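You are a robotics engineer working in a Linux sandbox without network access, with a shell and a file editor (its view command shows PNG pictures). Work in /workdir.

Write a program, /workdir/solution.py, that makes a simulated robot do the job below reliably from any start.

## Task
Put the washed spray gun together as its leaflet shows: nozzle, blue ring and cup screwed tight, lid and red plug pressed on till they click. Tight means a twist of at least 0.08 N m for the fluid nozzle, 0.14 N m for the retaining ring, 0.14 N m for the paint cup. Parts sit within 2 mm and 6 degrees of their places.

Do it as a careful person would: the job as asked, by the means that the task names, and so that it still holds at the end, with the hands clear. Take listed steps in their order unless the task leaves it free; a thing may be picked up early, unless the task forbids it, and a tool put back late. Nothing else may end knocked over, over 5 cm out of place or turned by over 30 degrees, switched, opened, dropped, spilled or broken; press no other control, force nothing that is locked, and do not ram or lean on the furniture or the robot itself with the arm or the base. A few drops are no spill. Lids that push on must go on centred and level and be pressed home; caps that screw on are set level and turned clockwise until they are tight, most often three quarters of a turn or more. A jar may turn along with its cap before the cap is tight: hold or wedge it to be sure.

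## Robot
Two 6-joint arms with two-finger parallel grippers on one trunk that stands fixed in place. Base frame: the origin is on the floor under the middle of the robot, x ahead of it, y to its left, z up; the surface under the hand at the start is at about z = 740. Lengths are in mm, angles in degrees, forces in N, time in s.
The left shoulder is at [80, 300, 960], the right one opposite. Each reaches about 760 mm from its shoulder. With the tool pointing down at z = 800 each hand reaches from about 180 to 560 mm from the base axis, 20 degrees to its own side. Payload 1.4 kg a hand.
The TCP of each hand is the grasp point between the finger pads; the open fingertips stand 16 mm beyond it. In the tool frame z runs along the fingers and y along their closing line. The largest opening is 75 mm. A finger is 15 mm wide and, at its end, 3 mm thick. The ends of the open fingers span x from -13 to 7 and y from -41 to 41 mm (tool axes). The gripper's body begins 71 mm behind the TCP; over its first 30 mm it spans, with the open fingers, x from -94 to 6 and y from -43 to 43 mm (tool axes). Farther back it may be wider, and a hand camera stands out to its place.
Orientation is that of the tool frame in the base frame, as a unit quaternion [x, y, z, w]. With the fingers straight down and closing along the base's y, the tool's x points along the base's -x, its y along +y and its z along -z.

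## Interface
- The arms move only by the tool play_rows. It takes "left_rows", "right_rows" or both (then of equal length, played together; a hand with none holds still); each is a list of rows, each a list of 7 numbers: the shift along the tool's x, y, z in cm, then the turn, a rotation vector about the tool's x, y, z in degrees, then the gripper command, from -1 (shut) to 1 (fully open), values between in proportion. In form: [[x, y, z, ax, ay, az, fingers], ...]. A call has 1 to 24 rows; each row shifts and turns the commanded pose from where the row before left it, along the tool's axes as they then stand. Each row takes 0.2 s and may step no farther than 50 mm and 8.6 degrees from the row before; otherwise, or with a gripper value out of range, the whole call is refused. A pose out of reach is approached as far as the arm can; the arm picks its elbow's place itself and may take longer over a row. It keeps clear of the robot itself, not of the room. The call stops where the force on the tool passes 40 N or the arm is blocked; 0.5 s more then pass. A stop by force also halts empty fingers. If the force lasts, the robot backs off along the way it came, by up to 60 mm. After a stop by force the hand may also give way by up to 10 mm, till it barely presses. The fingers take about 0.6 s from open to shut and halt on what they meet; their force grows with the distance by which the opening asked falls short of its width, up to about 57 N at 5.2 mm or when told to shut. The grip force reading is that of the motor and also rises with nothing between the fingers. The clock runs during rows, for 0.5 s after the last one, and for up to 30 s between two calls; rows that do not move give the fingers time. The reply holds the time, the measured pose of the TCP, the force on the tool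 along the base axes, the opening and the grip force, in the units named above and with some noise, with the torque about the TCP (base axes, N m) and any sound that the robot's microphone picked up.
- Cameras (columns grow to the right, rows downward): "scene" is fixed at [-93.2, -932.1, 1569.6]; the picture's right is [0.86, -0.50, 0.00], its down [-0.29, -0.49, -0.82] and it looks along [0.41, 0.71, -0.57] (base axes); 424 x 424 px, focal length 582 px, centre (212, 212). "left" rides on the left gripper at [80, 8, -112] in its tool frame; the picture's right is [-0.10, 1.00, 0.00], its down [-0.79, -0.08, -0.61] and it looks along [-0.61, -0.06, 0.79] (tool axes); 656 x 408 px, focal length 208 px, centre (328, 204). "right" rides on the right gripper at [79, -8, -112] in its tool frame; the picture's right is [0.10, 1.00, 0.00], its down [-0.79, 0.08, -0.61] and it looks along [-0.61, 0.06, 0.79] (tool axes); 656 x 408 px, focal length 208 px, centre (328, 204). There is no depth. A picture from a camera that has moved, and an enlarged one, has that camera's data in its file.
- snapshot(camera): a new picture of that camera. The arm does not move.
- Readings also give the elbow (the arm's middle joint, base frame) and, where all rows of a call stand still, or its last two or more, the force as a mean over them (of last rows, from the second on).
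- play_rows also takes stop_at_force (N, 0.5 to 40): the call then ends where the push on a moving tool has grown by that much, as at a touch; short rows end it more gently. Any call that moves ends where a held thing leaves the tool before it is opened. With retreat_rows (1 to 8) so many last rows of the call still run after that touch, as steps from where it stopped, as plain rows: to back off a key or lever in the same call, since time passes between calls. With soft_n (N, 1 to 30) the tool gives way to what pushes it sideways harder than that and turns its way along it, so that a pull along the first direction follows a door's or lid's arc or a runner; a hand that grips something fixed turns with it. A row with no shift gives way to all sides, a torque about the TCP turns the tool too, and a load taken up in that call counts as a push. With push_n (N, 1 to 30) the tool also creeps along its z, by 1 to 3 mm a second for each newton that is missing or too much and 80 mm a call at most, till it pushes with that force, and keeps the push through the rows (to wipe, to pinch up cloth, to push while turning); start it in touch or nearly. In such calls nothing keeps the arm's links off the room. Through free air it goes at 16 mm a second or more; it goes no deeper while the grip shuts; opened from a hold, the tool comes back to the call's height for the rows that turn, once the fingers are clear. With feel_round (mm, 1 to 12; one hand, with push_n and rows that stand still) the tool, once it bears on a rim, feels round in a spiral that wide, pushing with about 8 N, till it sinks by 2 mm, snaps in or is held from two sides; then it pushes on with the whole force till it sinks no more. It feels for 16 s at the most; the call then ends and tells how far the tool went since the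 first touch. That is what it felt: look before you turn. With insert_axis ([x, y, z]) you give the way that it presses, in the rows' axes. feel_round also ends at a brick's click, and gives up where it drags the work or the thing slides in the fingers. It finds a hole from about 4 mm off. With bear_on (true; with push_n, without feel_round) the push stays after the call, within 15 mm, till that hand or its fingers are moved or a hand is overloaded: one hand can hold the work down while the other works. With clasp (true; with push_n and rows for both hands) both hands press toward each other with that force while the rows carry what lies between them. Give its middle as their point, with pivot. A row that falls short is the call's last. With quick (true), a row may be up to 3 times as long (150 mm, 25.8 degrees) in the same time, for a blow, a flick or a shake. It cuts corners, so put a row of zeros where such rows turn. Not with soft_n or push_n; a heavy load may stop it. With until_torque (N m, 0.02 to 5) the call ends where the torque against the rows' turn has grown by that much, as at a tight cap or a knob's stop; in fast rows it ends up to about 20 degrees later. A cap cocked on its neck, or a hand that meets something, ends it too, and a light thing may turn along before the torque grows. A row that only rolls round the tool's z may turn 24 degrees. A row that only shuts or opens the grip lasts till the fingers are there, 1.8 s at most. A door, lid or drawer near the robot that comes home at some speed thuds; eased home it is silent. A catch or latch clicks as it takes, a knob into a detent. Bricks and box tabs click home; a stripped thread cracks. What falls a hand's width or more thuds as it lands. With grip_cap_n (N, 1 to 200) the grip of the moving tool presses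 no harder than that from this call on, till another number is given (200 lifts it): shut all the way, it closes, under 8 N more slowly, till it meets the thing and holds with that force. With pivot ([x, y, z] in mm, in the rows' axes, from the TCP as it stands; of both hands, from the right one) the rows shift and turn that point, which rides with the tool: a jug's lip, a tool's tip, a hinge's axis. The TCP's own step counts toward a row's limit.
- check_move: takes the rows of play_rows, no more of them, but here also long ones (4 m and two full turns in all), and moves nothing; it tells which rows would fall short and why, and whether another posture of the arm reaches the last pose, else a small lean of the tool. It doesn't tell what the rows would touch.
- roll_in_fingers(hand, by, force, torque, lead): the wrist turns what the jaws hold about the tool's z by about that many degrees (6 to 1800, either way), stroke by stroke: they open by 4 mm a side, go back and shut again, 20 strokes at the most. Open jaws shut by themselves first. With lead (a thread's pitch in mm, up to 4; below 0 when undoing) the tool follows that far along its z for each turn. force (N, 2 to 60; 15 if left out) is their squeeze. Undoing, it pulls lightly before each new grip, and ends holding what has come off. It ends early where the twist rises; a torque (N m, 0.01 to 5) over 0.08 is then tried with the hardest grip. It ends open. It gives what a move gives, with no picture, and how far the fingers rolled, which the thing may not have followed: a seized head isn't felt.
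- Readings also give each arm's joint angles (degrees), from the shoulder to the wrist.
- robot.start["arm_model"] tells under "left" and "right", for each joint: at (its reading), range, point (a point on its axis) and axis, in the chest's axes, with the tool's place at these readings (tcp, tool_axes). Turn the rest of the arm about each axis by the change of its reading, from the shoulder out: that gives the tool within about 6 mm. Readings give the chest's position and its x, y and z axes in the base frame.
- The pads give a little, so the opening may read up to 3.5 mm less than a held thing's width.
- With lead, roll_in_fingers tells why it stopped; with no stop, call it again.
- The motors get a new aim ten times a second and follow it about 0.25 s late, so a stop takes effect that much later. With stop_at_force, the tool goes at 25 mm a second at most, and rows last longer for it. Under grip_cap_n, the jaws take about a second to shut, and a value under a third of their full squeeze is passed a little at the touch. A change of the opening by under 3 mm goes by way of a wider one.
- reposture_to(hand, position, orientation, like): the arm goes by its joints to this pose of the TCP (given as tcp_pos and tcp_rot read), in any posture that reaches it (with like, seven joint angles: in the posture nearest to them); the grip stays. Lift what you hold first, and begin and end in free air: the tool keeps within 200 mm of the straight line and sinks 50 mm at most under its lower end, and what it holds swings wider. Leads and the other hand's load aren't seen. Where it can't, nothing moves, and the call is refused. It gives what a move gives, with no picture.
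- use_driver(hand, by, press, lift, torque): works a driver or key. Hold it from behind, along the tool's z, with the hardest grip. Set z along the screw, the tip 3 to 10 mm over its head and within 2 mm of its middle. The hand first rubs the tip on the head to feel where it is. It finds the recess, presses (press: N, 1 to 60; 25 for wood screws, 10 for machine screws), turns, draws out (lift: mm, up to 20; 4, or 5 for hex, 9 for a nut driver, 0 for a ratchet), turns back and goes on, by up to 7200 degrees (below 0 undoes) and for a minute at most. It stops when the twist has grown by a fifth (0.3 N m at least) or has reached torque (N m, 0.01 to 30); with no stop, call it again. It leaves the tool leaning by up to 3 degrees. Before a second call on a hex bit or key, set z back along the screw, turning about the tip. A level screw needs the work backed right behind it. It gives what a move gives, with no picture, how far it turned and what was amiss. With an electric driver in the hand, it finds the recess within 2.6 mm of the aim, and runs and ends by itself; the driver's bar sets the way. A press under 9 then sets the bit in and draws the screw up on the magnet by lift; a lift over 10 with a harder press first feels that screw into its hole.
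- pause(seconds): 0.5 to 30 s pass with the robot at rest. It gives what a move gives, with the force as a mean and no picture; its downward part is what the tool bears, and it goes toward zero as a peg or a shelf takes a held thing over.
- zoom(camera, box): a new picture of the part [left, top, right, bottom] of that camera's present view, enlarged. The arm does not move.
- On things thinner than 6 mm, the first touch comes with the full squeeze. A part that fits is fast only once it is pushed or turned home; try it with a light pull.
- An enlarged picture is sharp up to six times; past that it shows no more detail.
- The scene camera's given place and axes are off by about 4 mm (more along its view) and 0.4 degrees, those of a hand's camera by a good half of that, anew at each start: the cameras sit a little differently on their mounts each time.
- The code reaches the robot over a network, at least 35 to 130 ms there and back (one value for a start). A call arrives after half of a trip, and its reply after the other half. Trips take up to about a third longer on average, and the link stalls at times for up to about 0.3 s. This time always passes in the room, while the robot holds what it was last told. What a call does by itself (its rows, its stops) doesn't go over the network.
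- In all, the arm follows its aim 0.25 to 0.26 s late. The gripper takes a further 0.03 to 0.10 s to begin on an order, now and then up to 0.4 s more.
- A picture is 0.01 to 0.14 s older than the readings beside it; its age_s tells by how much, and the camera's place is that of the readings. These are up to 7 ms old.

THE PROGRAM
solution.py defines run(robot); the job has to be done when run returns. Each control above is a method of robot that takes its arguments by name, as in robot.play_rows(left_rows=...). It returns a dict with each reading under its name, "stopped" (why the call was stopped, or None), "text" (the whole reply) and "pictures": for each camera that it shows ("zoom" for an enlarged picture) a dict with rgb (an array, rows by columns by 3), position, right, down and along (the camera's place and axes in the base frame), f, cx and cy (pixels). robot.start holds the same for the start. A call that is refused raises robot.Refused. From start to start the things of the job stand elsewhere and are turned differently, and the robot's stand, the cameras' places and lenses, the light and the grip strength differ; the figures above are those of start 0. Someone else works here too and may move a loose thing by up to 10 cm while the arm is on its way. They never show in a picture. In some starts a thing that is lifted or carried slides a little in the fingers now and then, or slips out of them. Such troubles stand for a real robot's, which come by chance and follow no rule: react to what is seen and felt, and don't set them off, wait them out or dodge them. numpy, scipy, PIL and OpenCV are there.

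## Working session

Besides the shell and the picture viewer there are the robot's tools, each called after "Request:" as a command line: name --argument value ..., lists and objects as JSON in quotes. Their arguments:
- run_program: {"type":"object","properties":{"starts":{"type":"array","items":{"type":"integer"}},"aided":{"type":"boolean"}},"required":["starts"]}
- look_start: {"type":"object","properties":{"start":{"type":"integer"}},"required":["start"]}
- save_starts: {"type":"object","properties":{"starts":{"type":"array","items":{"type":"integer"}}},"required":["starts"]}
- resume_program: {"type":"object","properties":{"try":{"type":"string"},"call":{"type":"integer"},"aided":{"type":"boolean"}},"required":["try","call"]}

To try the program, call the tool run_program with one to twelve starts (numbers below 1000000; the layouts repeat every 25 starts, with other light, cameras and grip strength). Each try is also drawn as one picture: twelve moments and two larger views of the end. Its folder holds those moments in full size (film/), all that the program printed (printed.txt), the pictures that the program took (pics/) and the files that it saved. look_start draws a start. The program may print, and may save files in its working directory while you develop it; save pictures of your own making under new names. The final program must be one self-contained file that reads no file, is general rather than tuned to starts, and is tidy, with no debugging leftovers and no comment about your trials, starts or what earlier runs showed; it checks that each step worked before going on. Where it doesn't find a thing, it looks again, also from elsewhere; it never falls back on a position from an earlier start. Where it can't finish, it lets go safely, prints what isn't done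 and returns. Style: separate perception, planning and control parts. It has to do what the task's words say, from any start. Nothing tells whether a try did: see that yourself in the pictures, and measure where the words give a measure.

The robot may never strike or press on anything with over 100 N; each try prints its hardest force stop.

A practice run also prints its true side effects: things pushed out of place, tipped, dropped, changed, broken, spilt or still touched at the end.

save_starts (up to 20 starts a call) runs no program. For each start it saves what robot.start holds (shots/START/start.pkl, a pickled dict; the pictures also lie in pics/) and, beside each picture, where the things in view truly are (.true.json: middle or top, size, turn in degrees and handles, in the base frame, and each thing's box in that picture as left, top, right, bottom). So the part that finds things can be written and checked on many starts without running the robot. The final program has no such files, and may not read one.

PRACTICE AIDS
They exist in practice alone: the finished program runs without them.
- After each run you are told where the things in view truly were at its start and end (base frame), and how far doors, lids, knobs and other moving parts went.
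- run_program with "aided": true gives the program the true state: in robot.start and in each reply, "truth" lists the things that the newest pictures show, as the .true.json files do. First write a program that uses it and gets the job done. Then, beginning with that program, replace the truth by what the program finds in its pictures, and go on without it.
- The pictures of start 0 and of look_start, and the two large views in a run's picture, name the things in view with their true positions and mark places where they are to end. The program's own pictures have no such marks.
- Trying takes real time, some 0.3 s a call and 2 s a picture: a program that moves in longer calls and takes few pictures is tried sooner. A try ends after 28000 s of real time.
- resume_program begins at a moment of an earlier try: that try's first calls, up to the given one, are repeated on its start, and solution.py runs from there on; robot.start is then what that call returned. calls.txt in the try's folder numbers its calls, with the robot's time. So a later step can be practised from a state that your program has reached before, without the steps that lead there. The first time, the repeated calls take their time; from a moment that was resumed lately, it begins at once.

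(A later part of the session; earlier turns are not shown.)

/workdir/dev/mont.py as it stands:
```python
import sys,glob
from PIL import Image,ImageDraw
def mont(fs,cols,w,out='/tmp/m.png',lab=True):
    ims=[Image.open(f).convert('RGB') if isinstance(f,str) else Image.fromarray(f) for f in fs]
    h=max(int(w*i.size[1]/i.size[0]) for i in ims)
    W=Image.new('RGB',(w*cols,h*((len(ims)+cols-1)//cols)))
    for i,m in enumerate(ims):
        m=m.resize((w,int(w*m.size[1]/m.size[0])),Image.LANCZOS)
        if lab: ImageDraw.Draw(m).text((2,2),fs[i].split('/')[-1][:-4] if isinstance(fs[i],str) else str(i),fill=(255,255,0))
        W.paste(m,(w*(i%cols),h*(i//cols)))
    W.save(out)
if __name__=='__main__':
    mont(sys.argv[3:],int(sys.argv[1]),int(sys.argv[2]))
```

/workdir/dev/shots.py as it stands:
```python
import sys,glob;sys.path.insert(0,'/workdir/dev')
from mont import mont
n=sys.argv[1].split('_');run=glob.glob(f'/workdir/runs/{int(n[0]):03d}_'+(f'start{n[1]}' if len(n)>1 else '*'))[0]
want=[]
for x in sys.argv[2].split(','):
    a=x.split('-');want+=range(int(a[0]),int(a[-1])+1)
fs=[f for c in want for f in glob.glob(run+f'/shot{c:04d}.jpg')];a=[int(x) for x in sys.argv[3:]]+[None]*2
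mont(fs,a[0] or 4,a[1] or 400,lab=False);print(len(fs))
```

Request:
run_program --starts '[215,131,132,133,134,135,136,137,138,139,141,142]'

```text
start 215: the program ran to its end; ended at 1541 s after 882 calls; force stops 0; side effects: none; picture: runs/055_start215/film.png
truly, at the start (base frame, mm): head gasket middle [455.0, 42.0, 758.0], turned -90.0 degrees; air baffle middle [347.0, 137.0, 744.0], turned -88.0 degrees; air cap middle [599.0, -61.0, 757.0], turned -76.0 degrees; paint strainer middle [553.0, -249.0, 750.0], turned -89.0 degrees; fluid nozzle middle [528.0, 124.0, 751.0], turned -106.0 degrees; retaining ring middle [630.0, 4.0, 752.0], turned -105.0 degrees; paint cup middle [535.0, -390.0, 790.0], turned -90.0 degrees; cup lid middle [443.0, -449.0, 751.0], turned -55.0 degrees; vent plug middle [620.0, -325.0, 755.0], turned -90.0 degrees; walnut diamond middle [495.0, 270.0, 746.0], turned 5.0 degrees; holly diamond middle [500.0, 200.0, 746.0], turned -7.0 degrees; holly diamond middle [605.0, 270.0, 746.0], turned -4.0 degrees; walnut diamond middle [610.0, 200.0, 746.0], turned 3.0 degrees; candle stand top middle [590.0, 445.0, 753.0], turned -90.0 degrees; padauk square middle [705.0, 273.0, 746.0], turned -88.0 degrees; padauk square middle [705.0, 195.0, 746.0], turned -95.0 degrees
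truly, at the end (base frame, mm): air cap middle [474.0, -160.0, 930.0], turned -90.0 degrees; fluid nozzle middle [475.0, -160.0, 925.0], turned -138.0 degrees; retaining ring middle [475.0, -160.0, 908.0], turned -115.0 degrees; paint cup middle [475.0, -245.0, 898.0], turned -86.0 degrees; cup lid middle [475.0, -245.0, 946.0], turned -42.0 degrees; vent plug middle [475.0, -245.0, 960.0], turned -79.0 degrees; walnut diamond middle [495.0, 270.0, 746.0], turned 5.0 degrees; holly diamond middle [500.0, 200.0, 746.0], turned -7.0 degrees; candle stand top middle [590.0, 445.0, 753.0], turned -90.0 degrees; holly diamond middle [605.0, 270.0, 746.0], turned -4.0 degrees; walnut diamond middle [610.0, 200.0, 746.0], turned 3.0 degrees; holly diamond middle [500.0, 625.0, 746.0], turned -7.0 degrees
Could not fit the lid: the lid is not where it was
done 10

start 131: the program ran to its end; ended at 1300 s after 739 calls; force stops 0; side effects: none; picture: runs/055_start131/film.png
truly, at the start (base frame, mm): head gasket middle [455.0, 142.0, 758.0], turned -90.0 degrees; air baffle middle [402.0, 216.0, 744.0], turned -77.0 degrees; air cap middle [533.0, 145.0, 757.0], turned -76.0 degrees; stick filter middle [535.0, -235.0, 765.0], turned -90.0 degrees; paint strainer middle [419.0, -193.0, 750.0], turned -87.0 degrees; fluid nozzle middle [401.0, 138.0, 751.0], turned -88.0 degrees; retaining ring middle [659.0, 169.0, 752.0], turned -87.0 degrees; paint cup middle [535.0, -290.0, 790.0], turned -90.0 degrees; cup lid middle [319.0, -276.0, 751.0], turned -94.0 degrees; vent plug middle [620.0, -225.0, 755.0], turned -90.0 degrees; holly diamond middle [500.0, 300.0, 746.0], turned -7.0 degrees; walnut diamond middle [495.0, 370.0, 746.0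], turned 5.0 degrees; walnut diamond middle [610.0, 300.0, 746.0], turned 3.0 degrees; holly diamond middle [605.0, 370.0, 746.0], turned -4.0 degrees; padauk square middle [705.0, 295.0, 746.0], turned -95.0 degrees; candle stand top middle [590.0, 545.0, 753.0], turned -90.0 degrees
truly, at the end (base frame, mm): air baffle middle [475.0, -60.0, 908.0], turned -99.0 degrees; air cap middle [475.0, -61.0, 930.0], turned -90.0 degrees; retaining ring middle [475.0, -60.0, 908.0], turned -115.0 degrees; paint cup middle [475.0, -145.0, 899.0], turned -84.0 degrees; cup lid middle [475.0, -145.0, 946.0], turned -82.0 degrees; vent plug middle [475.0, -145.0, 960.0], turned -81.0 degrees; walnut diamond middle [495.0, 370.0, 746.0], turned 5.0 degrees; holly diamond middle [500.0, 300.0, 746.0], turned -7.0 degrees; holly diamond middle [605.0, 370.0, 746.0], turned -4.0 degrees; walnut diamond middle [610.0, 300.0, 746.0], turned 3.0 degrees; candle stand top middle [590.0, 545.0, 753.0], turned -90.0 degrees
done 10

start 132: the program ran to its end; ended at 1351 s after 794 calls; force stops 0; side effects: none; picture: runs/055_start132/film.png
truly, at the start (base frame, mm): head gasket middle [455.0, 142.0, 758.0], turned -90.0 degrees; air baffle middle [327.0, 80.0, 744.0], turned -64.0 degrees; air cap middle [571.0, 16.0, 757.0], turned -118.0 degrees; stick filter middle [535.0, -235.0, 765.0], turned -90.0 degrees; paint strainer middle [336.0, -120.0, 750.0], turned -83.0 degrees; fluid nozzle middle [638.0, 217.0, 751.0], turned -57.0 degrees; retaining ring middle [533.0, 119.0, 752.0], turned -99.0 degrees; paint cup middle [535.0, -290.0, 790.0], turned -90.0 degrees; cup lid middle [334.0, -257.0, 751.0], turned -64.0 degrees; vent plug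 middle [620.0, -225.0, 755.0], turned -90.0 degrees; holly diamond middle [500.0, 300.0, 746.0], turned -7.0 degrees; walnut diamond middle [495.0, 370.0, 746.0], turned 5.0 degrees; walnut diamond middle [610.0, 300.0, 746.0], turned 3.0 degrees; holly diamond middle [605.0, 370.0, 746.0], turned -4.0 degrees; padauk square middle [705.0, 295.0, 746.0], turned -95.0 degrees; candle stand top middle [590.0, 545.0, 753.0], turned -90.0 degrees
truly, at the end (base frame, mm): air cap middle [475.0, -59.0, 930.0], turned -90.0 degrees; fluid nozzle middle [475.0, -60.0, 925.0], turned -86.0 degrees; retaining ring middle [475.0, -60.0, 908.0], turned -68.0 degrees; paint cup middle [475.0, -145.0, 898.0], turned -94.0 degrees; cup lid middle [475.0, -145.0, 946.0], turned -59.0 degrees; vent plug middle [475.0, -145.0, 960.0], turned -79.0 degrees; walnut diamond middle [495.0, 370.0, 746.0], turned 5.0 degrees; holly diamond middle [500.0, 300.0, 746.0], turned -7.0 degrees; holly diamond middle [605.0, 370.0, 746.0], turned -4.0 degrees; walnut diamond middle [610.0, 300.0, 746.0], turned 3.0 degrees; candle stand top middle [590.0, 545.0, 753.0], turned -90.0 degrees
done 10

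start 133: the program ran to its end; ended at 1460 s after 781 calls; force stops 0; side effects: none; picture: runs/055_start133/film.png
truly, at the start (base frame, mm): head gasket middle [455.0, 142.0, 758.0], turned -90.0 degrees; air baffle middle [534.0, 171.0, 744.0], turned -119.0 degrees; air cap middle [640.0, 114.0, 757.0], turned -98.0 degrees; stick filter middle [535.0, -235.0, 765.0], turned -90.0 degrees; paint strainer middle [446.0, -241.0, 750.0], turned -56.0 degrees; fluid nozzle middle [644.0, 211.0, 751.0], turned -116.0 degrees; retaining ring middle [555.0, 106.0, 752.0], turned -73.0 degrees; paint cup middle [535.0, -290.0, 790.0], turned -90.0 degrees; cup lid middle [439.0, -341.0, 751.0], turned -93.0 degrees; vent plug middle [620.0, -225.0, 755.0], turned -90.0 degrees; holly diamond middle [500.0, 300.0, 746.0], turned -7.0 degrees; walnut diamond middle [495.0, 370.0, 746.0], turned 5.0 degrees; walnut diamond middle [610.0, 300.0, 746.0], turned 3.0 degrees; holly diamond middle [605.0, 370.0, 746.0], turned -4.0 degrees; padauk square middle [705.0, 295.0, 746.0], turned -95.0 degrees; candle stand top middle [590.0, 545.0, 753.0], turned -90.0 degrees
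truly, at the end (base frame, mm): head gasket middle [475.0, -60.0, 902.0], turned -108.0 degrees; air baffle middle [475.0, -60.0, 908.0], turned -131.0 degrees; air cap middle [475.0, -60.0, 930.0], turned -91.0 degrees; fluid nozzle middle [475.0, -60.0, 925.0], turned -146.0 degrees; retaining ring middle [475.0, -60.0, 908.0], turned -52.0 degrees; paint cup middle [475.0, -145.0, 898.0], turned -85.0 degrees; cup lid middle [475.0, -145.0, 946.0], turned -66.0 degrees; vent plug middle [475.0, -145.0, 960.0], turned -79.0 degrees; walnut diamond middle [495.0, 370.0, 746.0], turned 5.0 degrees; holly diamond middle [500.0, 300.0, 746.0], turned -7.0 degrees; holly diamond middle [605.0, 370.0, 746.0], turned -4.0 degrees; walnut diamond middle [610.0, 300.0, 746.0], turned 3.0 degrees; candle stand top middle [590.0, 545.0, 753.0], turned -90.0 degrees
done 10

start 134: the program ran to its end; ended at 1305 s after 721 calls; force stops 0; side effects: none; picture: runs/055_start134/film.png
truly, at the start (base frame, mm): head gasket middle [455.0, 142.0, 758.0], turned -90.0 degrees; air baffle middle [570.0, 238.0, 744.0], turned -127.0 degrees; air cap middle [399.0, 63.0, 757.0], turned -109.0 degrees; stick filter middle [535.0, -235.0, 765.0], turned -90.0 degrees; paint strainer middle [349.0, -157.0, 750.0], turned -98.0 degrees; fluid nozzle middle [631.0, 105.0, 751.0], turned -61.0 degrees; retaining ring middle [560.0, 92.0, 752.0], turned -91.0 degrees; paint cup middle [535.0, -290.0, 790.0], turned -90.0 degrees; cup lid middle [374.0, -293.0, 751.0], turned -108.0 degrees; vent plug middle [620.0, -225.0, 755.0], turned -90.0 degrees; holly diamond middle [500.0, 300.0, 746.0], turned -7.0 degrees; walnut diamond middle [495.0, 370.0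, 746.0], turned 5.0 degrees; walnut diamond middle [610.0, 300.0, 746.0], turned 3.0 degrees; holly diamond middle [605.0, 370.0, 746.0], turned -4.0 degrees; padauk square middle [705.0, 295.0, 746.0], turned -95.0 degrees; candle stand top middle [590.0, 545.0, 753.0], turned -90.0 degrees
truly, at the end (base frame, mm): air baffle middle [475.0, -60.0, 908.0], turned -159.0 degrees; air cap middle [475.0, -60.0, 930.0], turned -90.0 degrees; fluid nozzle middle [475.0, -60.0, 925.0], turned -98.0 degrees; retaining ring middle [475.0, -60.0, 908.0], turned -68.0 degrees; paint cup middle [475.0, -145.0, 898.0], turned -70.0 degrees; cup lid middle [475.0, -145.0, 946.0], turned -86.0 degrees; vent plug middle [475.0, -145.0, 960.0], turned -77.0 degrees; walnut diamond middle [495.0, 370.0, 746.0], turned 5.0 degrees; holly diamond middle [500.0, 300.0, 746.0], turned -7.0 degrees; holly diamond middle [605.0, 370.0, 746.0], turned -4.0 degrees; walnut diamond middle [610.0, 300.0, 746.0], turned 3.0 degrees; candle stand top middle [590.0, 545.0, 753.0], turned -90.0 degrees
done 10

start 135: the program ran to its end; ended at 1479 s after 848 calls; force stops 0; side effects: none; picture: runs/055_start135/film.png
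truly, at the start (base frame, mm): head gasket middle [455.0, 142.0, 758.0], turned -90.0 degrees; air baffle middle [515.0, 227.0, 744.0], turned -74.0 degrees; air cap middle [645.0, 102.0, 757.0], turned -126.0 degrees; stick filter middle [535.0, -235.0, 765.0], turned -90.0 degrees; paint strainer middle [406.0, -243.0, 750.0], turned -80.0 degrees; fluid nozzle middle [384.0, 234.0, 751.0], turned -129.0 degrees; retaining ring middle [577.0, 223.0, 752.0], turned -82.0 degrees; paint cup middle [535.0, -290.0, 790.0], turned -90.0 degrees; cup lid middle [442.0, -325.0, 751.0], turned -79.0 degrees; vent plug middle [620.0, -225.0, 755.0], turned -90.0 degrees; holly diamond middle [500.0, 300.0, 746.0], turned -7.0 degrees; walnut diamond middle [495.0, 370.0, 746.0], turned 5.0 degrees; walnut diamond middle [610.0, 300.0, 746.0], turned 3.0 degrees; holly diamond middle [605.0, 370.0, 746.0], turned -4.0 degrees; padauk square middle [705.0, 295.0, 746.0], turned -95.0 degrees; candle stand top middle [590.0, 545.0, 753.0], turned -90.0 degrees
truly, at the end (base frame, mm): air cap middle [475.0, -59.0, 930.0], turned -92.0 degrees; retaining ring middle [475.0, -60.0, 908.0], turned -129.0 degrees; paint cup middle [475.0, -145.0, 898.0], turned -71.0 degrees; cup lid middle [475.0, -145.0, 946.0], turned -55.0 degrees; vent plug middle [475.0, -145.0, 960.0], turned -78.0 degrees; walnut diamond middle [495.0, 370.0, 746.0], turned 5.0 degrees; holly diamond middle [500.0, 300.0, 746.0], turned -7.0 degrees; holly diamond middle [605.0, 370.0, 746.0], turned -4.0 degrees; walnut diamond middle [610.0, 300.0, 746.0], turned 3.0 degrees; candle stand top middle [590.0, 545.0, 753.0], turned -90.0 degrees
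Could not fit the air cap: the fingers do not get round the air cap
done 10

start 136: the program ran to its end; ended at 1479 s after 862 calls; force stops 0; side effects: none; picture: runs/055_start136/film.png
truly, at the start (base frame, mm): head gasket middle [455.0, 142.0, 758.0], turned -90.0 degrees; air baffle middle [577.0, 155.0, 744.0], turned -79.0 degrees; air cap middle [529.0, 95.0, 757.0], turned -55.0 degrees; stick filter middle [535.0, -235.0, 765.0], turned -90.0 degrees; paint strainer middle [357.0, -142.0, 750.0], turned -118.0 degrees; fluid nozzle middle [437.0, 90.0, 751.0], turned -121.0 degrees; retaining ring middle [637.0, 198.0, 752.0], turned -86.0 degrees; paint cup middle [535.0, -290.0, 790.0], turned -90.0 degrees; cup lid middle [322.0, -270.0, 751.0], turned -96.0 degrees; vent plug middle [620.0, -225.0, 755.0], turned -90.0 degrees; holly diamond middle [500.0, 300.0, 746.0], turned -7.0 degrees; walnut diamond middle [495.0, 370.0, 746.0], turned 5.0 degrees; walnut diamond middle [610.0, 300.0, 746.0], turned 3.0 degrees; holly diamond middle [605.0, 370.0, 746.0], turned -4.0 degrees; padauk square middle [705.0, 295.0, 746.0], turned -95.0 degrees; candle stand top middle [590.0, 545.0, 753.0], turned -90.0 degrees
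truly, at the end (base frame, mm): air cap middle [475.0, -60.0, 930.0], turned -92.0 degrees; retaining ring middle [475.0, -60.0, 908.0], turned -152.0 degrees; paint cup middle [475.0, -145.0, 898.0], turned -71.0 degrees; cup lid middle [475.0, -145.0, 946.0], turned -83.0 degrees; vent plug middle [475.0, -145.0, 960.0], turned -78.0 degrees; walnut diamond middle [495.0, 370.0, 746.0], turned 5.0 degrees; holly diamond middle [500.0, 300.0, 746.0], turned -7.0 degrees; holly diamond middle [605.0, 370.0, 746.0], turned -4.0 degrees; walnut diamond middle [610.0, 300.0, 746.0], turned 3.0 degrees; candle stand top middle [590.0, 545.0, 753.0], turned -90.0 degrees
Could not fit the ring: the fingers did not get the ring
done 10

start 137: the program ran to its end; ended at 1636 s after 910 calls; force stops 0; side effects: none; picture: runs/055_start137/film.png
truly, at the start (base frame, mm): head gasket middle [455.0, 142.0, 758.0], turned -90.0 degrees; air baffle middle [383.0, 98.0, 744.0], turned -129.0 degrees; air cap middle [654.0, 73.0, 757.0], turned -104.0 degrees; stick filter middle [535.0, -235.0, 765.0], turned -90.0 degrees; paint strainer middle [366.0, -197.0, 750.0], turned -84.0 degrees; fluid nozzle middle [630.0, 214.0, 751.0], turned -72.0 degrees; retaining ring middle [547.0, 158.0, 752.0], turned -116.0 degrees; paint cup middle [535.0, -290.0, 790.0], turned -90.0 degrees; cup lid middle [381.0, -333.0, 751.0], turned -66.0 degrees; vent plug middle [620.0, -225.0, 755.0], turned -90.0 degrees; holly diamond middle [500.0, 300.0, 746.0], turned -7.0 degrees; walnut diamond middle [495.0, 370.0, 746.0], turned 5.0 degrees; walnut diamond middle [610.0, 300.0, 746.0], turned 3.0 degrees; holly diamond middle [605.0, 370.0, 746.0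], turned -4.0 degrees; padauk square middle [705.0, 295.0, 746.0], turned -95.0 degrees; candle stand top middle [590.0, 545.0, 753.0], turned -90.0 degrees
truly, at the end (base frame, mm): air cap middle [475.0, -61.0, 930.0], turned -90.0 degrees; fluid nozzle middle [475.0, -60.0, 925.0], turned -146.0 degrees; retaining ring middle [475.0, -60.0, 908.0], turned -158.0 degrees; paint cup middle [475.0, -145.0, 898.0], turned -85.0 degrees; cup lid middle [475.0, -145.0, 946.0], turned -40.0 degrees; vent plug middle [475.0, -145.0, 960.0], turned -80.0 degrees; walnut diamond middle [495.0, 370.0, 746.0], turned 5.0 degrees; holly diamond middle [500.0, 300.0, 746.0], turned -7.0 degrees; holly diamond middle [605.0, 370.0, 746.0], turned -4.0 degrees; walnut diamond middle [610.0, 300.0, 746.0], turned 3.0 degrees; candle stand top middle [590.0, 545.0, 753.0], turned -90.0 degrees
Could not fit the baffle: the baffle is not where it was
Could not fit the lid: the lid does not go on
done 10

start 138: the program ran to its end; ended at 1438 s after 748 calls; force stops 0; side effects: none; picture: runs/055_start138/film.png
truly, at the start (base frame, mm): head gasket middle [455.0, 142.0, 758.0], turned -90.0 degrees; air baffle middle [346.0, 89.0, 744.0], turned -70.0 degrees; air cap middle [560.0, 63.0, 757.0], turned -111.0 degrees; stick filter middle [535.0, -235.0, 765.0], turned -90.0 degrees; paint strainer middle [366.0, -110.0, 750.0], turned -66.0 degrees; fluid nozzle middle [514.0, 220.0, 751.0], turned -75.0 degrees; retaining ring middle [653.0, 147.0, 752.0], turned -126.0 degrees; paint cup middle [535.0, -290.0, 790.0], turned -90.0 degrees; cup lid middle [368.0, -300.0, 751.0], turned -82.0 degrees; vent plug middle [620.0, -225.0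, 755.0], turned -90.0 degrees; holly diamond middle [500.0, 300.0, 746.0], turned -7.0 degrees; walnut diamond middle [495.0, 370.0, 746.0], turned 5.0 degrees; walnut diamond middle [610.0, 300.0, 746.0], turned 3.0 degrees; holly diamond middle [605.0, 370.0, 746.0], turned -4.0 degrees; padauk square middle [705.0, 295.0, 746.0], turned -95.0 degrees; candle stand top middle [590.0, 545.0, 753.0], turned -90.0 degrees
truly, at the end (base frame, mm): air cap middle [475.0, -60.0, 930.0], turned -90.0 degrees; fluid nozzle middle [475.0, -60.0, 925.0], turned -131.0 degrees; retaining ring middle [475.0, -60.0, 908.0], turned -168.0 degrees; paint cup middle [475.0, -145.0, 898.0], turned -75.0 degrees; cup lid middle [475.0, -145.0, 946.0], turned -59.0 degrees; vent plug middle [475.0, -145.0, 960.0], turned -83.0 degrees; walnut diamond middle [495.0, 370.0, 746.0], turned 5.0 degrees; holly diamond middle [500.0, 300.0, 746.0], turned -7.0 degrees; holly diamond middle [605.0, 370.0, 746.0], turned -4.0 degrees; walnut diamond middle [610.0, 300.0, 746.0], turned 3.0 degrees; candle stand top middle [590.0, 545.0, 753.0], turned -90.0 degrees
done 10

start 139: the program ran to its end; ended at 1401 s after 834 calls; force stops 0; side effects: none; picture: runs/055_start139/film.png
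truly, at the start (base frame, mm): head gasket middle [455.0, 142.0, 758.0], turned -90.0 degrees; air baffle middle [534.0, 179.0, 744.0], turned -94.0 degrees; air cap middle [549.0, 121.0, 757.0], turned -82.0 degrees; stick filter middle [535.0, -235.0, 765.0], turned -90.0 degrees; paint strainer middle [413.0, -143.0, 750.0], turned -75.0 degrees; fluid nozzle middle [610.0, 91.0, 751.0], turned -111.0 degrees; retaining ring middle [656.0, 182.0, 752.0], turned -113.0 degrees; paint cup middle [535.0, -290.0, 790.0], turned -90.0 degrees; cup lid middle [332.0, -279.0, 751.0], turned -91.0 degrees; vent plug middle [620.0, -225.0, 755.0], turned -90.0 degrees; holly diamond middle [500.0, 300.0, 746.0], turned -7.0 degrees; walnut diamond middle [495.0, 370.0, 746.0], turned 5.0 degrees; walnut diamond middle [610.0, 300.0, 746.0], turned 3.0 degrees; holly diamond middle [605.0, 370.0, 746.0], turned -4.0 degrees; padauk square middle [705.0, 295.0, 746.0], turned -95.0 degrees; candle stand top middle [590.0, 545.0, 753.0], turned -90.0 degrees
truly, at the end (base frame, mm): air baffle middle [475.0, -60.0, 908.0], turned -94.0 degrees; air cap middle [475.0, -59.0, 930.0], turned -90.0 degrees; fluid nozzle middle [475.0, -60.0, 925.0], turned -146.0 degrees; retaining ring middle [475.0, -60.0, 908.0], turned -144.0 degrees; paint cup middle [475.0, -145.0, 899.0], turned -70.0 degrees; cup lid middle [475.0, -145.0, 946.0], turned -74.0 degrees; vent plug middle [475.0, -145.0, 960.0], turned -83.0 degrees; walnut diamond middle [495.0, 370.0, 746.0], turned 5.0 degrees; holly diamond middle [500.0, 300.0, 746.0], turned -7.0 degrees; holly diamond middle [605.0, 370.0, 746.0], turned -4.0 degrees; walnut diamond middle [610.0, 300.0, 746.0], turned 3.0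 degrees; candle stand top middle [590.0, 545.0, 753.0], turned -90.0 degrees
done 10

start 141: the program ran to its end; ended at 1997 s after 741 calls; force stops 1, the hardest at 40 N; side effects: none; picture: runs/055_start141/film.png
truly, at the start (base frame, mm): head gasket middle [455.0, 142.0, 758.0], turned -90.0 degrees; air baffle middle [364.0, 201.0, 744.0], turned -54.0 degrees; air cap middle [396.0, 107.0, 757.0], turned -64.0 degrees; stick filter middle [535.0, -235.0, 765.0], turned -90.0 degrees; paint strainer middle [396.0, -158.0, 750.0], turned -107.0 degrees; fluid nozzle middle [545.0, 205.0, 751.0], turned -69.0 degrees; retaining ring middle [543.0, 126.0, 752.0], turned -63.0 degrees; paint cup middle [535.0, -290.0, 790.0], turned -90.0 degrees; cup lid middle [363.0, -279.0, 751.0], turned -117.0 degrees; vent plug middle [620.0, -225.0, 755.0], turned -90.0 degrees; holly diamond middle [500.0, 300.0, 746.0], turned -7.0 degrees; walnut diamond middle [495.0, 370.0, 746.0], turned 5.0 degrees; walnut diamond middle [610.0, 300.0, 746.0], turned 3.0 degrees; holly diamond middle [605.0, 370.0, 746.0], turned -4.0 degrees; padauk square middle [705.0, 295.0, 746.0], turned -95.0 degrees; candle stand top middle [590.0, 545.0, 753.0], turned -90.0 degrees
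truly, at the end (base frame, mm): head gasket middle [475.0, -60.0, 902.0], turned -110.0 degrees; air baffle middle [475.0, -60.0, 908.0], turned -77.0 degrees; air cap middle [396.0, 107.0, 757.0], turned -64.0 degrees; stick filter middle [535.0, -235.0, 765.0], turned -90.0 degrees; paint strainer middle [396.0, -158.0, 750.0], turned -107.0 degrees; fluid nozzle middle [470.0, 61.0, 747.0], turned -72.0 degrees; retaining ring middle [543.0, 126.0, 752.0], turned -63.0 degrees; paint cup middle [535.0, -290.0, 790.0], turned -90.0 degrees; cup lid middle [363.0, -279.0, 751.0], turned -117.0 degrees; vent plug middle [620.0, -225.0, 755.0], turned -90.0 degrees; walnut diamond middle [495.0, 370.0, 746.0], turned 5.0 degrees; holly diamond middle [500.0, 300.0, 746.0], turned -7.0 degrees; holly diamond middle [605.0, 370.0, 746.0], turned -4.0 degrees; walnut diamond middle [610.0, 300.0, 746.0], turned 3.0 degrees; candle stand top middle [590.0, 545.0, 753.0], turned -90.0 degrees
Could not fit the nozzle: the part slipped out of the fingers
Could not fit the nozzle: no hand can take it
Could not fit the nozzle: no hand can take it
Could not fit the nozzle: no hand can take it
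Could not fit the nozzle: no hand can take it
Could not fit the nozzle: something is in the hand's way
Could not get clear: the part slipped out of the fingers
Could not fit the nozzle: something is in the hand's way
Could not get clear: there is no free way
Could not fit the nozzle: there is no free way
Could not get clear: there is no free way
Not fitted: nozzle, air cap, ring, filter, cup, strainer, lid, plug
done 2

start 142: the program ran to its end; ended at 1462 s after 827 calls; force stops 0; side effects: none; picture: runs/055_start142/film.png
truly, at the start (base frame, mm): head gasket middle [455.0, 142.0, 758.0], turned -90.0 degrees; air baffle middle [460.0, 213.0, 744.0], turned -80.0 degrees; air cap middle [400.0, 107.0, 757.0], turned -124.0 degrees; stick filter middle [535.0, -235.0, 765.0], turned -90.0 degrees; paint strainer middle [397.0, -191.0, 750.0], turned -71.0 degrees; fluid nozzle middle [550.0, 177.0, 751.0], turned -55.0 degrees; retaining ring middle [619.0, 112.0, 752.0], turned -122.0 degrees; paint cup middle [535.0, -290.0, 790.0], turned -90.0 degrees; cup lid middle [365.0, -276.0, 751.0], turned -114.0 degrees; vent plug middle [620.0, -225.0, 755.0], turned -90.0 degrees; holly diamond middle [500.0, 300.0, 746.0], turned -7.0 degrees; walnut diamond middle [495.0, 370.0, 746.0], turned 5.0 degrees; walnut diamond middle [610.0, 300.0, 746.0], turned 3.0 degrees; holly diamond middle [605.0, 370.0, 746.0], turned -4.0 degrees; padauk square middle [705.0, 295.0, 746.0], turned -95.0 degrees; candle stand top middle [590.0, 545.0, 753.0], turned -90.0 degrees
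truly, at the end (base frame, mm): air baffle middle [475.0, -60.0, 908.0], turned -69.0 degrees; air cap middle [475.0, -60.0, 930.0], turned -90.0 degrees; fluid nozzle middle [475.0, -60.0, 925.0], turned -72.0 degrees; retaining ring middle [475.0, -60.0, 908.0], turned -145.0 degrees; paint cup middle [475.0, -145.0, 898.0], turned -71.0 degrees; cup lid middle [475.0, -145.0, 946.0], turned -98.0 degrees; vent plug middle [475.0, -145.0, 960.0], turned -82.0 degrees; walnut diamond middle [495.0, 370.0, 746.0], turned 5.0 degrees; holly diamond middle [500.0, 300.0, 746.0], turned -7.0 degrees; holly diamond middle [605.0, 370.0, 746.0], turned -4.0 degrees; walnut diamond middle [610.0, 300.0, 746.0], turned 3.0 degrees; candle stand top middle [590.0, 545.0, 753.0], turned -90.0 degrees
done 10
```

```bash
cd /workdir; awk '/MOUNT nozzle 0/,/END/' runs/055_start141/log.txt | grep -v "aim_camera\|anchor\|between\|spot_part: \(air cap\|ring\|filter\|cup\|strainer\|lid\|plug\)" | cut -c1-250 | head -120
```

```text
 182 MOUNT nozzle 0
 182  all_in_place [538.75 203.71 734.32]
 185   spot_part: nozzle left guess [538.75 203.71 734.32] -> [1.33 0.86 0.45] y21 s0.77 n377 c0.70 
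 188  way_to_gun: [left Grasp(nozzle[538.75 203.71 734.32] y21.2 t0.0 take -39 lean 35 open 31.0 lift [ 0.   0.  44.9] put -41 span [-81.  -1.])]
 188  pick left Grasp(nozzle[538.75 203.71 734.32] y21.2 t0.0 take -39 lean 35 open 31.0 lift [ 0.   0.  44.9] put -41 span [-81.  -1.])
 191   spot_part: nozzle left guess [538.75 203.71 734.32] -> [1.15 1.22 0.35] y22 s0.80 n368 c0.73 
 195   spot_part: nozzle left guess [539.9  204.93 734.66] -> [-0.32 -0.16 -0.61] y22 s0.81 n360 c0.73 
 196   take: op18.2 F[-3.1  0.6  3.7]
 198  pick: None [  71.81  266.15 -118.89] tilt [-0.1  0. ] F[-0.1  0.4 -2.8] T0.01 op18.2 
 198  bring
 199   EVENT slip ['']
 199      >> heard: thud
 199      >> stopped in row 10 (left hand): the held thing left the tool
 199   !! bring the part slipped out of the fingers
 199  !! TROUBLE nozzle the part slipped out of the fingers
 199 recover _ False
 202 == mark nozzle call 202 t 311.5 cpu 74
 202 MOUNT nozzle 1
 202  survey 1
 254   find_parts _
 269    guesses: nozzle:474/66,475/439,369/-415,474/67,547/-115,465/301,568/366
 272    spot_part: nozzle left guess [474.13  66.81 734.13] -> [2.25 0.03 0.65] y17 s0.43 n363 c0.78 
 274    spot_part: nozzle left guess [474.13  66.81 734.13] -> NONE (Fit(nozzle[475.58  59.3  734.14] y47.0 t0.0 s0.36 n363) c0.78) 
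 274    spot_fallen: nozzle [474.13  66.81 734.13] Fit(nozzle[478.53  66.95 745.97] y156.6 t106.4 s0.49 n359.5) h-173 
 276    spot_part: nozzle left guess [474.13  66.81 734.13] -> NONE (Fit(nozzle[476.21  64.01 733.9 ] y45.5 t0.0 s0.41 n367) c0.80) 
 276    spot_fallen: nozzle [474.13  66.81 734.13] Fit(nozzle[481.11  68.31 748.17] y158.5 t124.2 s0.83 n358.3333333333333) h-162 
 276   find_parts: clutter [ 513 -445  570   72   30] [249 421  13  19   9] [449 141  52  52   8] [491 369  34  64  18] [587 448 249  60  30] [495 300  28  55  18] [ 536 -273  136   82   22] [605 298  31  64  18] [602 369  28  58  18] [ 615 -226   43
 276  way_to_gun: None
 276  way_to_move: None
 276  !! TROUBLE nozzle no hand can take it
 276 recover _ True
 277 == mark nozzle call 277 t 497.9 cpu 178
 277 MOUNT nozzle 2
 277  survey 2
 329   find_parts _
 344    guesses: nozzle:473/66,420/-423,580/-305,461/420,391/-159,473/67,465/300
 347    spot_part: nozzle left guess [473.35  66.91 734.13] -> [ 1.96 -0.04  0.02] y16 s0.43 n364 c0.79 
 349    spot_part: nozzle left guess [473.35  66.91 734.13] -> NONE (Fit(nozzle[473.22  59.5  734.06] y48.2 t0.0 s0.34 n363) c0.79) 
 349    spot_fallen: nozzle [473.35  66.91 734.13] Fit(nozzle[485.4   47.67 743.68] y4.6 t89.0 s0.46 n366.0) h94 
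 351    spot_part: nozzle left guess [473.35  66.91 734.13] -> NONE (Fit(nozzle[476.69  66.78 733.57] y53.8 t0.0 s0.39 n372) c0.58) 
 351    spot_fallen: nozzle [473.35  66.91 734.13] Fit(nozzle[478.19  70.04 747.4 ] y168.5 t119.2 s0.52 n371.0) h-165 
 354    spot_part: nozzle right guess [ 420.86 -423.14  734.13] -> NONE (Fit(nozzle[ 410.46 -423.77  734.94] y0.1 t0.0 s0.41 n368) c0.66) 
 356    spot_part: nozzle right guess [ 420.86 -423.14  734.13] -> NONE (Fit(nozzle[ 422.84 -425.7   734.15] y-0.5 t0.0 s0.34 n365) c0.66) 
 356    spot_fallen: nozzle [ 420.86 -423.14  734.13] Fit(nozzle[ 415.44 -446.1   752.64] y7.9 t81.2 s0.50 n356.0) h90 
 358    spot_part: nozzle right guess [ 420.86 -423.14  734.13] -> NONE (Fit(nozzle[ 414.79 -422.05  734.02] y46.8 t0.0 s0.34 n369) c0.78) 
 358    spot_fallen: nozzle [ 420.86 -423.14  734.13] Fit(nozzle[ 409.27 -423.02  736.15] y0.7 t12.4 s0.44 n359.6666666666667) h-43 
 360    spot_part: nozzle right guess [ 580.52 -305.91  734.13] -> NONE (Fit(nozzle[ 565.7  -308.89  734.41] y44.9 t0.0 s0.34 n371) c0.56) 
 362    spot_part: nozzle right guess [ 580.52 -305.91  734.13] -> NONE (Fit(nozzle[ 564.69 -299.05  734.07] y21.5 t0.0 s0.74 n98) c0.00) 
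 362    spot_fallen: nozzle [ 580.52 -305.91  734.13] None 
 365    spot_part: nozzle left guess [461.   420.   734.13] -> NONE (Fit(nozzle[473.45 427.63 733.55] y-0.3 t0.0 s0.39 n371) c0.00) 
 367    spot_part: nozzle left guess [461.   420.   734.13] -> [ 4.72  1.32 -0.41] y33 s0.43 n380 c0.86 
 367    spot_fallen: nozzle [461.   420.   734.13] Fit(nozzle[462.81 423.32 752.49] y71.5 t41.0 s0.56 n318.5) h41 
 367   find_parts: clutter [ 513 -445  570   72   30] [249 420  16  19   9] [450 141  52  49   8] [491 369  64  33  18] [588 448 246  60  30] [497 300  28  58  18] [ 534 -273  136   79   22] [605 298  31  64  18] [605 370  31  64  18] [ 615 -226   49
 367  way_to_gun: None
 367  way_to_move: None
 367  !! TROUBLE nozzle no hand can take it
 367 recover _ False
 368 == mark nozzle call 368 t 825.8 cpu 452
 368 MOUNT nozzle 3
 368  survey 3
 420   find_parts _
 435    guesses: nozzle:473/66,597/-220,568/-240,473/67,465/301,461/417,484/-269
 438    spot_part: nozzle left guess [473.57  66.92 734.13] -> [ 3.51 -0.62 -0.27] y18 s0.45 n363 c0.80 
 440    spot_part: nozzle left guess [473.57  66.92 734.13] -> NONE (Fit(nozzle[476.07  59.43 733.7 ] y50.9 t0.0 s0.34 n363) c0.80) 
 440    spot_fallen: nozzle [473.57  66.92 734.13] Fit(nozzle[479.13  67.25 746.7 ] y145.6 t113.1 s0.55 n358.0) h-170 
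 442    spot_part: nozzle left guess [473.57  66.92 734.13] -> NONE (Fit(nozzle[476.79  64.34 734.17] y43.3 t0.0 s0.36 n366) c0.75) 
 442    spot_fallen: nozzle [473.57  66.92 734.13] Fit(nozzle[481.09  67.9  747.97] y158.3 t124.9 s0.83 n358.0) h-162 
 442   find_parts: clutter [ 513 -444  570   75   30] [251 420  16  16   9] [450 141  52  49   8] [489 369  34  67  18] [588 450 246  57  30] [497 300  28  58  18] [ 534 -273  136   79   22] [605 298  31  64  18] [602 369  28  58  21] [ 615 -228   46
 442  way_to_gun: None
 442  way_to_move: None
 442  !! TROUBLE nozzle no hand can take it
 442 recover _ True
 443 == mark nozzle call 443 t 1009.2 cpu 550
 443 MOUNT nozzle 4
 443  survey 4
 495   find_parts _
 510    guesses: nozzle:474/67,371/-412,472/441,474/67,568/366,484/-270,392/-159
 513    spot_part: nozzle left guess [474.15  67.02 734.13] -> NONE (Fit(nozzle[475.76  66.77 734.79] y16.8 t0.0 s0.41 n362) c0.91) 
 515    spot_part: nozzle left guess [474.15  67.02 734.13] -> NONE (Fit(nozzle[474.99  63.93 733.86] y11.4 t0.0 s0.39 n373) c0.91) 
 515    spot_fallen: nozzle [474.15  67.02 734.13] Fit(nozzle[467.76  63.72 746.39] y111.1 t110.1 s0.45 n339.0) h11 
 517    spot_part: nozzle left guess [474.15  67.02 734.13] -> NONE (Fit(nozzle[477.9   64.94 734.37] y44.1 t0.0 s0.41 n364) c0.74) 
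 517    spot_fallen: nozzle [474.15  67.02 734.13] Fit(nozzle[480.91  66.95 747.77] y154.2 t122.8 s0.75 n362.0) h-168 
 517   find_parts: clutter [ 513 -445  570   72   30] [249 421  13  19   9] [260 163  13  22   6] [450 141  52  49   8] [490 368  67  33  18] [588 448 252  60  30] [497 300  28  52  18] [ 534 -273  136   79   22] [605 298  31  64  18] [603 370  31  6
 517  way_to_gun: None
 517  way_to_move: None
 517  !! TROUBLE nozzle no hand can take it
 517 recover _ False
 518 == mark nozzle call 518 t 1192.0 cpu 647
 518 MOUNT nozzle 5
 518  survey 5
 568   find_parts _
 583    guesses: nozzle:473/67,431/-421,554/-7,463/420,391/-158,474/67,552/-115
 586    spot_part: nozzle left guess [473.24  67.62 734.13] -> [ 4.33 -1.28 -0.18] y16 s0.44 n363 c0.79 
 588    spot_part: nozzle left guess [473.24  67.62 734.13] -> NONE (Fit(nozzle[473.62  59.29 734.89] y48.9 t0.0 s0.36 n363) c0.79) 
 588    spot_fallen: nozzle [473.24  67.62 734.13] Fit(nozzle[465.95  66.37 750.51] y167.6 t133.7 s0.50 n328.5) h1 
 590    spot_part: nozzle left guess [473.24  67.62 734.13] -> NONE (Fit(nozzle[477.34  66.53 734.41] y54.3 t0.0 s0.42 n370) c0.75) 
 590    spot_fallen: nozzle [473.24  67.62 734.13] Fit(nozzle[479.74  72.06 747.44] y-179.0 t119.6 s0.49 n368.6666666666667) h-155 
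 593    spot_part: nozzle right guess [ 431.3  -421.06  734.13] -> NONE (Fit(nozzle[ 416.5  -427.22  734.06] y-2.2 t0.0 s0.39 n369) c0.67) 
 595    spot_part: nozzle right guess [ 431.3  -421.06  734.13] -> NONE (Fit(nozzle[ 427.09 -425.99  734.16] y12.4 t0.0 s0.34 n366) c0.67) 
 595    spot_fallen: nozzle [ 431.3  -421.06  734.13] Fit(nozzle[ 408.98 -431.94  755.58] y110.0 t89.9 s0.45 n378.5) h20 
 597    spot_part: nozzle right guess [ 431.3  -421.06  734.13] -> NONE (Fit(nozzle[ 428.48 -410.68  733.48] y40.4 t0.0 s0.41 n363) c0.61) 
 597    spot_fallen: nozzle [ 431.3  -421.06  734.13] Fit(nozzle[ 422.62 -447.23  746.51] y14.1 t80.9 s0.42 n360.0) h96 
 599    spot_part: nozzle right guess [554.45  -7.09 734.13] -> NONE (Fit(nozzle[555.78  -8.99 734.18] y34.9 t0.0 s0.28 n382) c0.76) 
 601    spot_part: nozzle right guess [554.45  -7.09 734.13] -> NONE (Fit(nozzle[550.36 -11.54 734.09] y9.9 t0.0 s0.33 n389) c0.76) 
 601    spot_fallen: nozzle [554.45  -7.09 734.13] Fit(nozzle[549.15 -11.69 755.47] y-177.7 t134.8 s0.42 n370.5) h-166 
 604    spot_part: nozzle left guess [554.45  -7.09 734.13] -> NONE (Fit(nozzle[554.96 -14.18 734.9 ] y43.2 t0.0 s0.35 n378) c0.90) 
 604    spot_fallen: nozzle [554.45  -7.09 734.13] None 
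 606    spot_part: nozzle left guess [463.51 420.   734.13] -> [ 6.9   5.39 -0.08] y-0 s0.44 n372 c0.93 
 608    spot_part: nozzle left guess [463.51 420.   734.13] -> NONE (Fit(nozzle[465.53 418.81 734.61] y29.4 t0.0 s0.41 n380) c0.93) 
 608    spot_fallen: nozzle [463.51 420.   734.13] Fit(nozzle[467.42 435.06 741.59] y81.5 t43.5 s0.56 n339.0) h45 
 610    spot_part: nozzle left guess [463.51 420.   734.13] -> [-3.05 11.17 -0.3 ] y53 s0.42 n374 c0.82 
 610    spot_fallen: nozzle [463.51 420.   734.13] Fit(nozzle[470.39 441.71 768.36] y172.2 t141.3 s0.51 n374.6666666666667) h-136 
 613    spot_part: nozzle right guess [ 391.16 -158.74  734.13] -> NONE (Fit(nozzle[ 389.89 -160.51  734.42] y35.2 t0.0 s0.33 n194) c0.93) 
 615    spot_part: nozzle right guess [ 391.16 -158.74  734.13] -> NONE (Fit(nozzle[ 392.96 -160.97  734.59] y14.9 t0.0 s0.35 n198) c0.93) 
 615    spot_fallen: nozzle [ 391.16 -158.74  734.13] Fit(nozzle[ 379.1  -174.07  740.8 ] y9.3 t45.3 s0.50 n101.0) h47 
 617    spot_part: nozzle right guess [ 391.16 -158.74  734.13] -> NONE (Fit(nozzle[ 392.02 -155.54  734.38] y54.7 t0.0 s0.38 n243) c0.31) 
 617    spot_fallen: nozzle [ 391.16 -158.74  734.13] Fit(nozzle[ 372.33 -162.81  740.67] y73.3 t44.1 s0.47 n156.0) h16 
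 620    spot_part: nozzle left guess [474.06  67.84 734.13] -> [ 2.74 -0.61  0.25] y14 s0.44 n360 c0.79 
 622    spot_part: nozzle left guess [474.06  67.84 734.13] -> NONE (Fit(nozzle[474.    58.51 734.41] y51.6 t0.0 s0.36 n364) c0.79) 
 622    spot_fallen: nozzle [474.06  67.84 734.13] Fit(nozzle[477.99  69.71 746.42] y176.8 t110.4 s0.52 n361.0) h-163 
```

View /workdir/runs/055_start141/film.png

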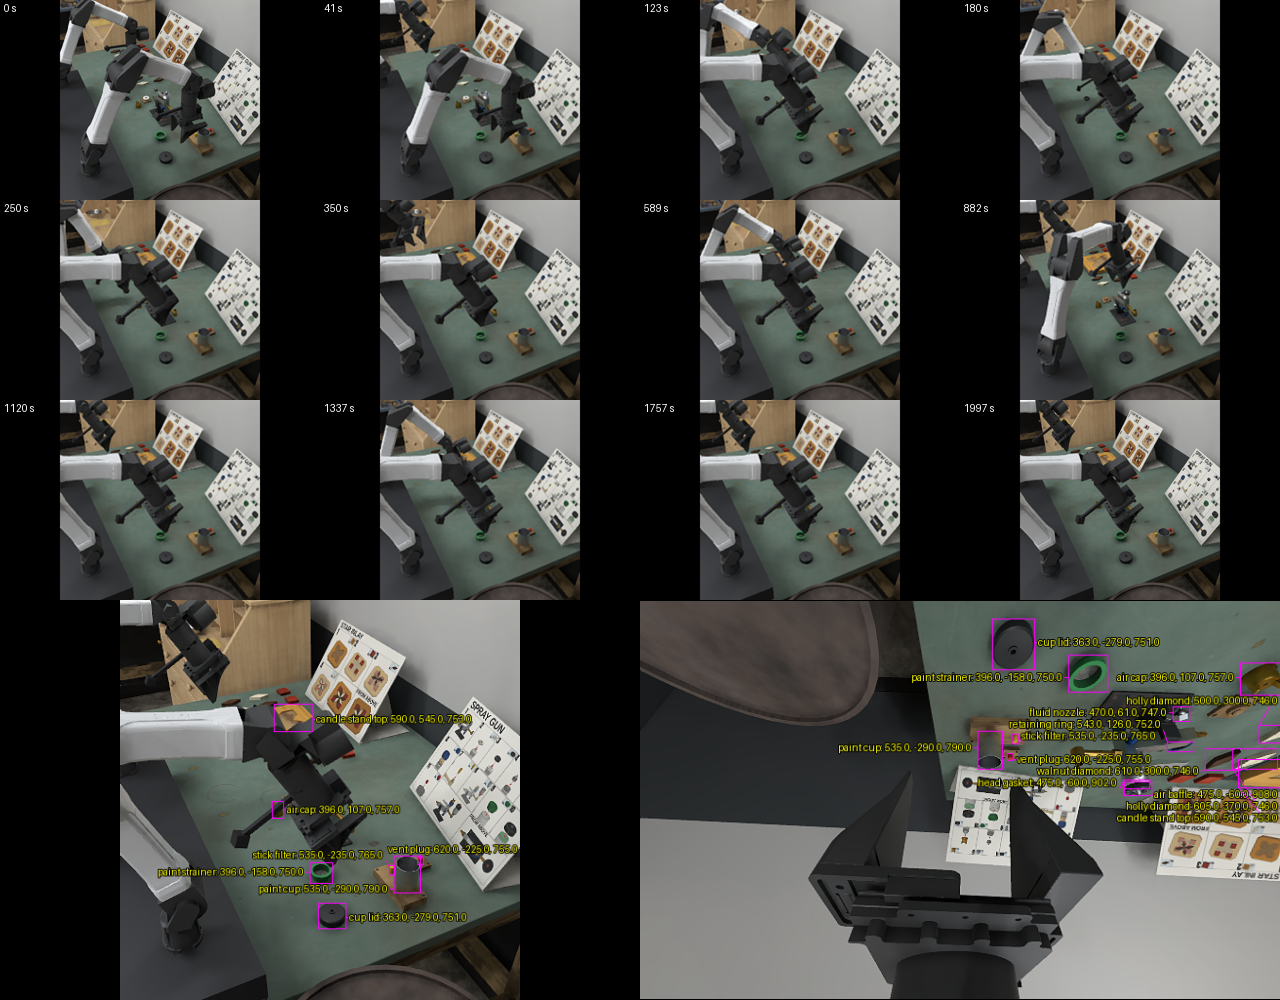

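```bash
cd /workdir && python3 dev/shots.py 55_141 272-276 3 600; awk '/MOUNT nozzle 5/,/END/' runs/055_start141/log.txt | grep -v "aim_camera\|anchor\|between\|spot_part: \(air cap\|ring\|filter\|cup\|strainer\|lid\|plug\)" | cut -c1-250 | tail -62
```

```text
3
 629  way_to_gun: [left Grasp(nozzle[356.01   8.29 746.77] y-140.3 t113.9 take -126 lean -34 open 31.0 lift [ 0.    0.   32.68] put -41 span [-101.   19.])]
 629  way_to_move: [left Grasp(nozzle[479.74  71.07 746.77] y-176.0 t113.9 take -72 lean 50 open 34.4 lift [-7.57 22.91 40.21] put 0 span []) Grasp(nozzle[356.01   8.29 746.77] y-140.3 t113.9 take -36 lean 50 open 34.4 lift [ 0.    0.   40.21] put 0 
 629  pick left Grasp(nozzle[479.74  71.07 746.77] y-176.0 t113.9 take -72 lean 50 open 34.4 lift [-7.57 22.91 40.21] put 0 span [])
 634   spot_part: nozzle left guess [479.74  71.07 746.77] -> [-0.09 -0.48  0.62] y-173 s0.47 n360 c0.66 
 638   spot_part: nozzle left guess [479.65  70.59 747.39] -> [-0.4   1.19  0.4 ] y-171 s0.53 n411 c0.66 
 641   take: op19.5 F[-4.1  2.3  3.6]
 642      >> stopped in row 3 (left hand): the force on the tool changed by as much as was asked; the commanded pose now lies on the row's line, as far along as the tool got
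 643      >> stopped in row 4 (left hand): the force on the tool changed by as much as was asked; the commanded pose now lies on the row's line, as far along as the tool got
 644      >> stopped in row 3 (left hand): the force on the tool changed by as much as was asked; the commanded pose now lies on the row's line, as far along as the tool got
 644   !! pick something is in the hand's way
 644  !! TROUBLE nozzle something is in the hand's way
 644 recover _ True
 645  EVENT slip ['']
 645     >> stopped in row 3 (left hand): the held thing left the tool
 645  !! recover the part slipped out of the fingers
 645 == mark nozzle call 645 t 1778.6 cpu 1116
 645 MOUNT nozzle 6
 645  survey 6
 698   find_parts _
 713    guesses: nozzle:477/64,599/-220,370/-414,477/64,546/-115,484/-272,461/417
 716    spot_part: nozzle left guess [477.31  64.35 734.13] -> NONE (Fit(nozzle[476.97  52.99 734.07] y50.1 t0.0 s0.40 n358) c0.91) 
 718    spot_part: nozzle left guess [477.31  64.35 734.13] -> NONE (Fit(nozzle[470.63  60.83 733.85] y15.4 t0.0 s0.42 n368) c0.91) 
 718    spot_fallen: nozzle [477.31  64.35 734.13] Fit(nozzle[478.97  67.76 743.45] y99.8 t82.5 s0.45 n353.0) h-145 
 720    spot_part: nozzle left guess [477.31  64.35 734.13] -> [-0.81  0.71  0.78] y51 s0.46 n373 c0.76 
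 720    spot_fallen: nozzle [477.31  64.35 734.13] Fit(nozzle[483.94  67.44 743.58] y-53.3 t90.3 s0.81 n371.3333333333333) h-143 
 720   find_parts: clutter [ 513 -444  570   75   30] [249 421  13  19   9] [450 141  52  49   8] [489 369  34  67  18] [587 448 249  60  30] [495 300  28  55  18] [ 536 -273  136   82   22] [605 298  31  64  18] [602 369  28  58  18] [ 615 -226   49
 720  way_to_gun: None
 720  way_to_gun: [left Grasp(nozzle[342.22   8.05 743.58] y43.5 t90.3 take -46 lean -0 open 31.0 lift [ 0.    0.   39.35] put -31 span [-81.  19.])]
 720  way_to_move: [left Grasp(nozzle[483.94  67.44 743.58] y-53.3 t90.3 take -104 lean 43 open 47.19568066390014 lift [ 0.    0.   42.79] put 0 span []) Grasp(nozzle[342.22   8.05 743.58] y43.5 t90.3 take -7 lean 43 open 31.0 lift [ 0.    0.   42.79
 720  pick left Grasp(nozzle[483.94  67.44 743.58] y-53.3 t90.3 take -104 lean 43 open 47.19568066390014 lift [ 0.    0.   42.79] put 0 span [])
 723   spot_part: nozzle left guess [483.94  67.44 743.58] -> [ 0.57 -0.68  0.35] y-54 s0.74 n335 c0.62 
 727   spot_part: nozzle left guess [484.5   66.76 743.93] -> [ 0.08 -0.   -0.43] y-53 s0.81 n324 c0.62 
 728   take: op21.8 F[1.4 2.2 2.1]
 729      >> stopped in row 5 (left hand): the force on the tool changed by as much as was asked; the commanded pose now lies on the row's line, as far along as the tool got
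 730      >> stopped in row 4 (left hand): the force on the tool changed by as much as was asked; the commanded pose now lies on the row's line, as far along as the tool got
 731      >> stopped in row 5 (left hand): the force on the tool changed by as much as was asked; the commanded pose now lies on the row's line, as far along as the tool got
 731   !! pick something is in the hand's way
 731  !! TROUBLE nozzle something is in the hand's way
 731 recover _ False
 732  lay_down Grasp(nozzle[483.94  67.44 743.58] y-53.3 t90.3 take -104 lean 43 open 47.19568066390014 lift [ 0.    0.   42.79] put 0 span [])
 732   !! lay_down there is no free way
 732  !! recover there is no free way
 732 MOUNT nozzle 7
 732  bring
 732   !! bring there is no free way
 732  !! TROUBLE nozzle there is no free way
 732 recover _ True
 733     >> stops so far: 1, the hardest at 40 N
 733     >> stopped in row 6 (left hand): the force on the tool passed its limit at 40 N (the readings are from after the stop)
 733  lay_down Grasp(nozzle[483.94  67.44 743.58] y-53.3 t90.3 take -104 lean 43 open 47.19568066390014 lift [ 0.    0.   42.79] put 0 span [])
 733   !! lay_down there is no free way
 733  !! recover there is no free way
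 733 abandon
 734     >> stops so far: 1, the hardest at 40 N
 735     >> stops so far: 1, the hardest at 40 N
 736     >> stops so far: 1, the hardest at 40 N
 737     >> stops so far: 1, the hardest at 40 N
 738     >> stops so far: 1, the hardest at 40 N
 739    >> stops so far: 1, the hardest at 40 N
 740    >> stops so far: 1, the hardest at 40 N
 741    >> stops so far: 1, the hardest at 40 N
 741 END cpu 1194 ['gasket', 'baffle']
```

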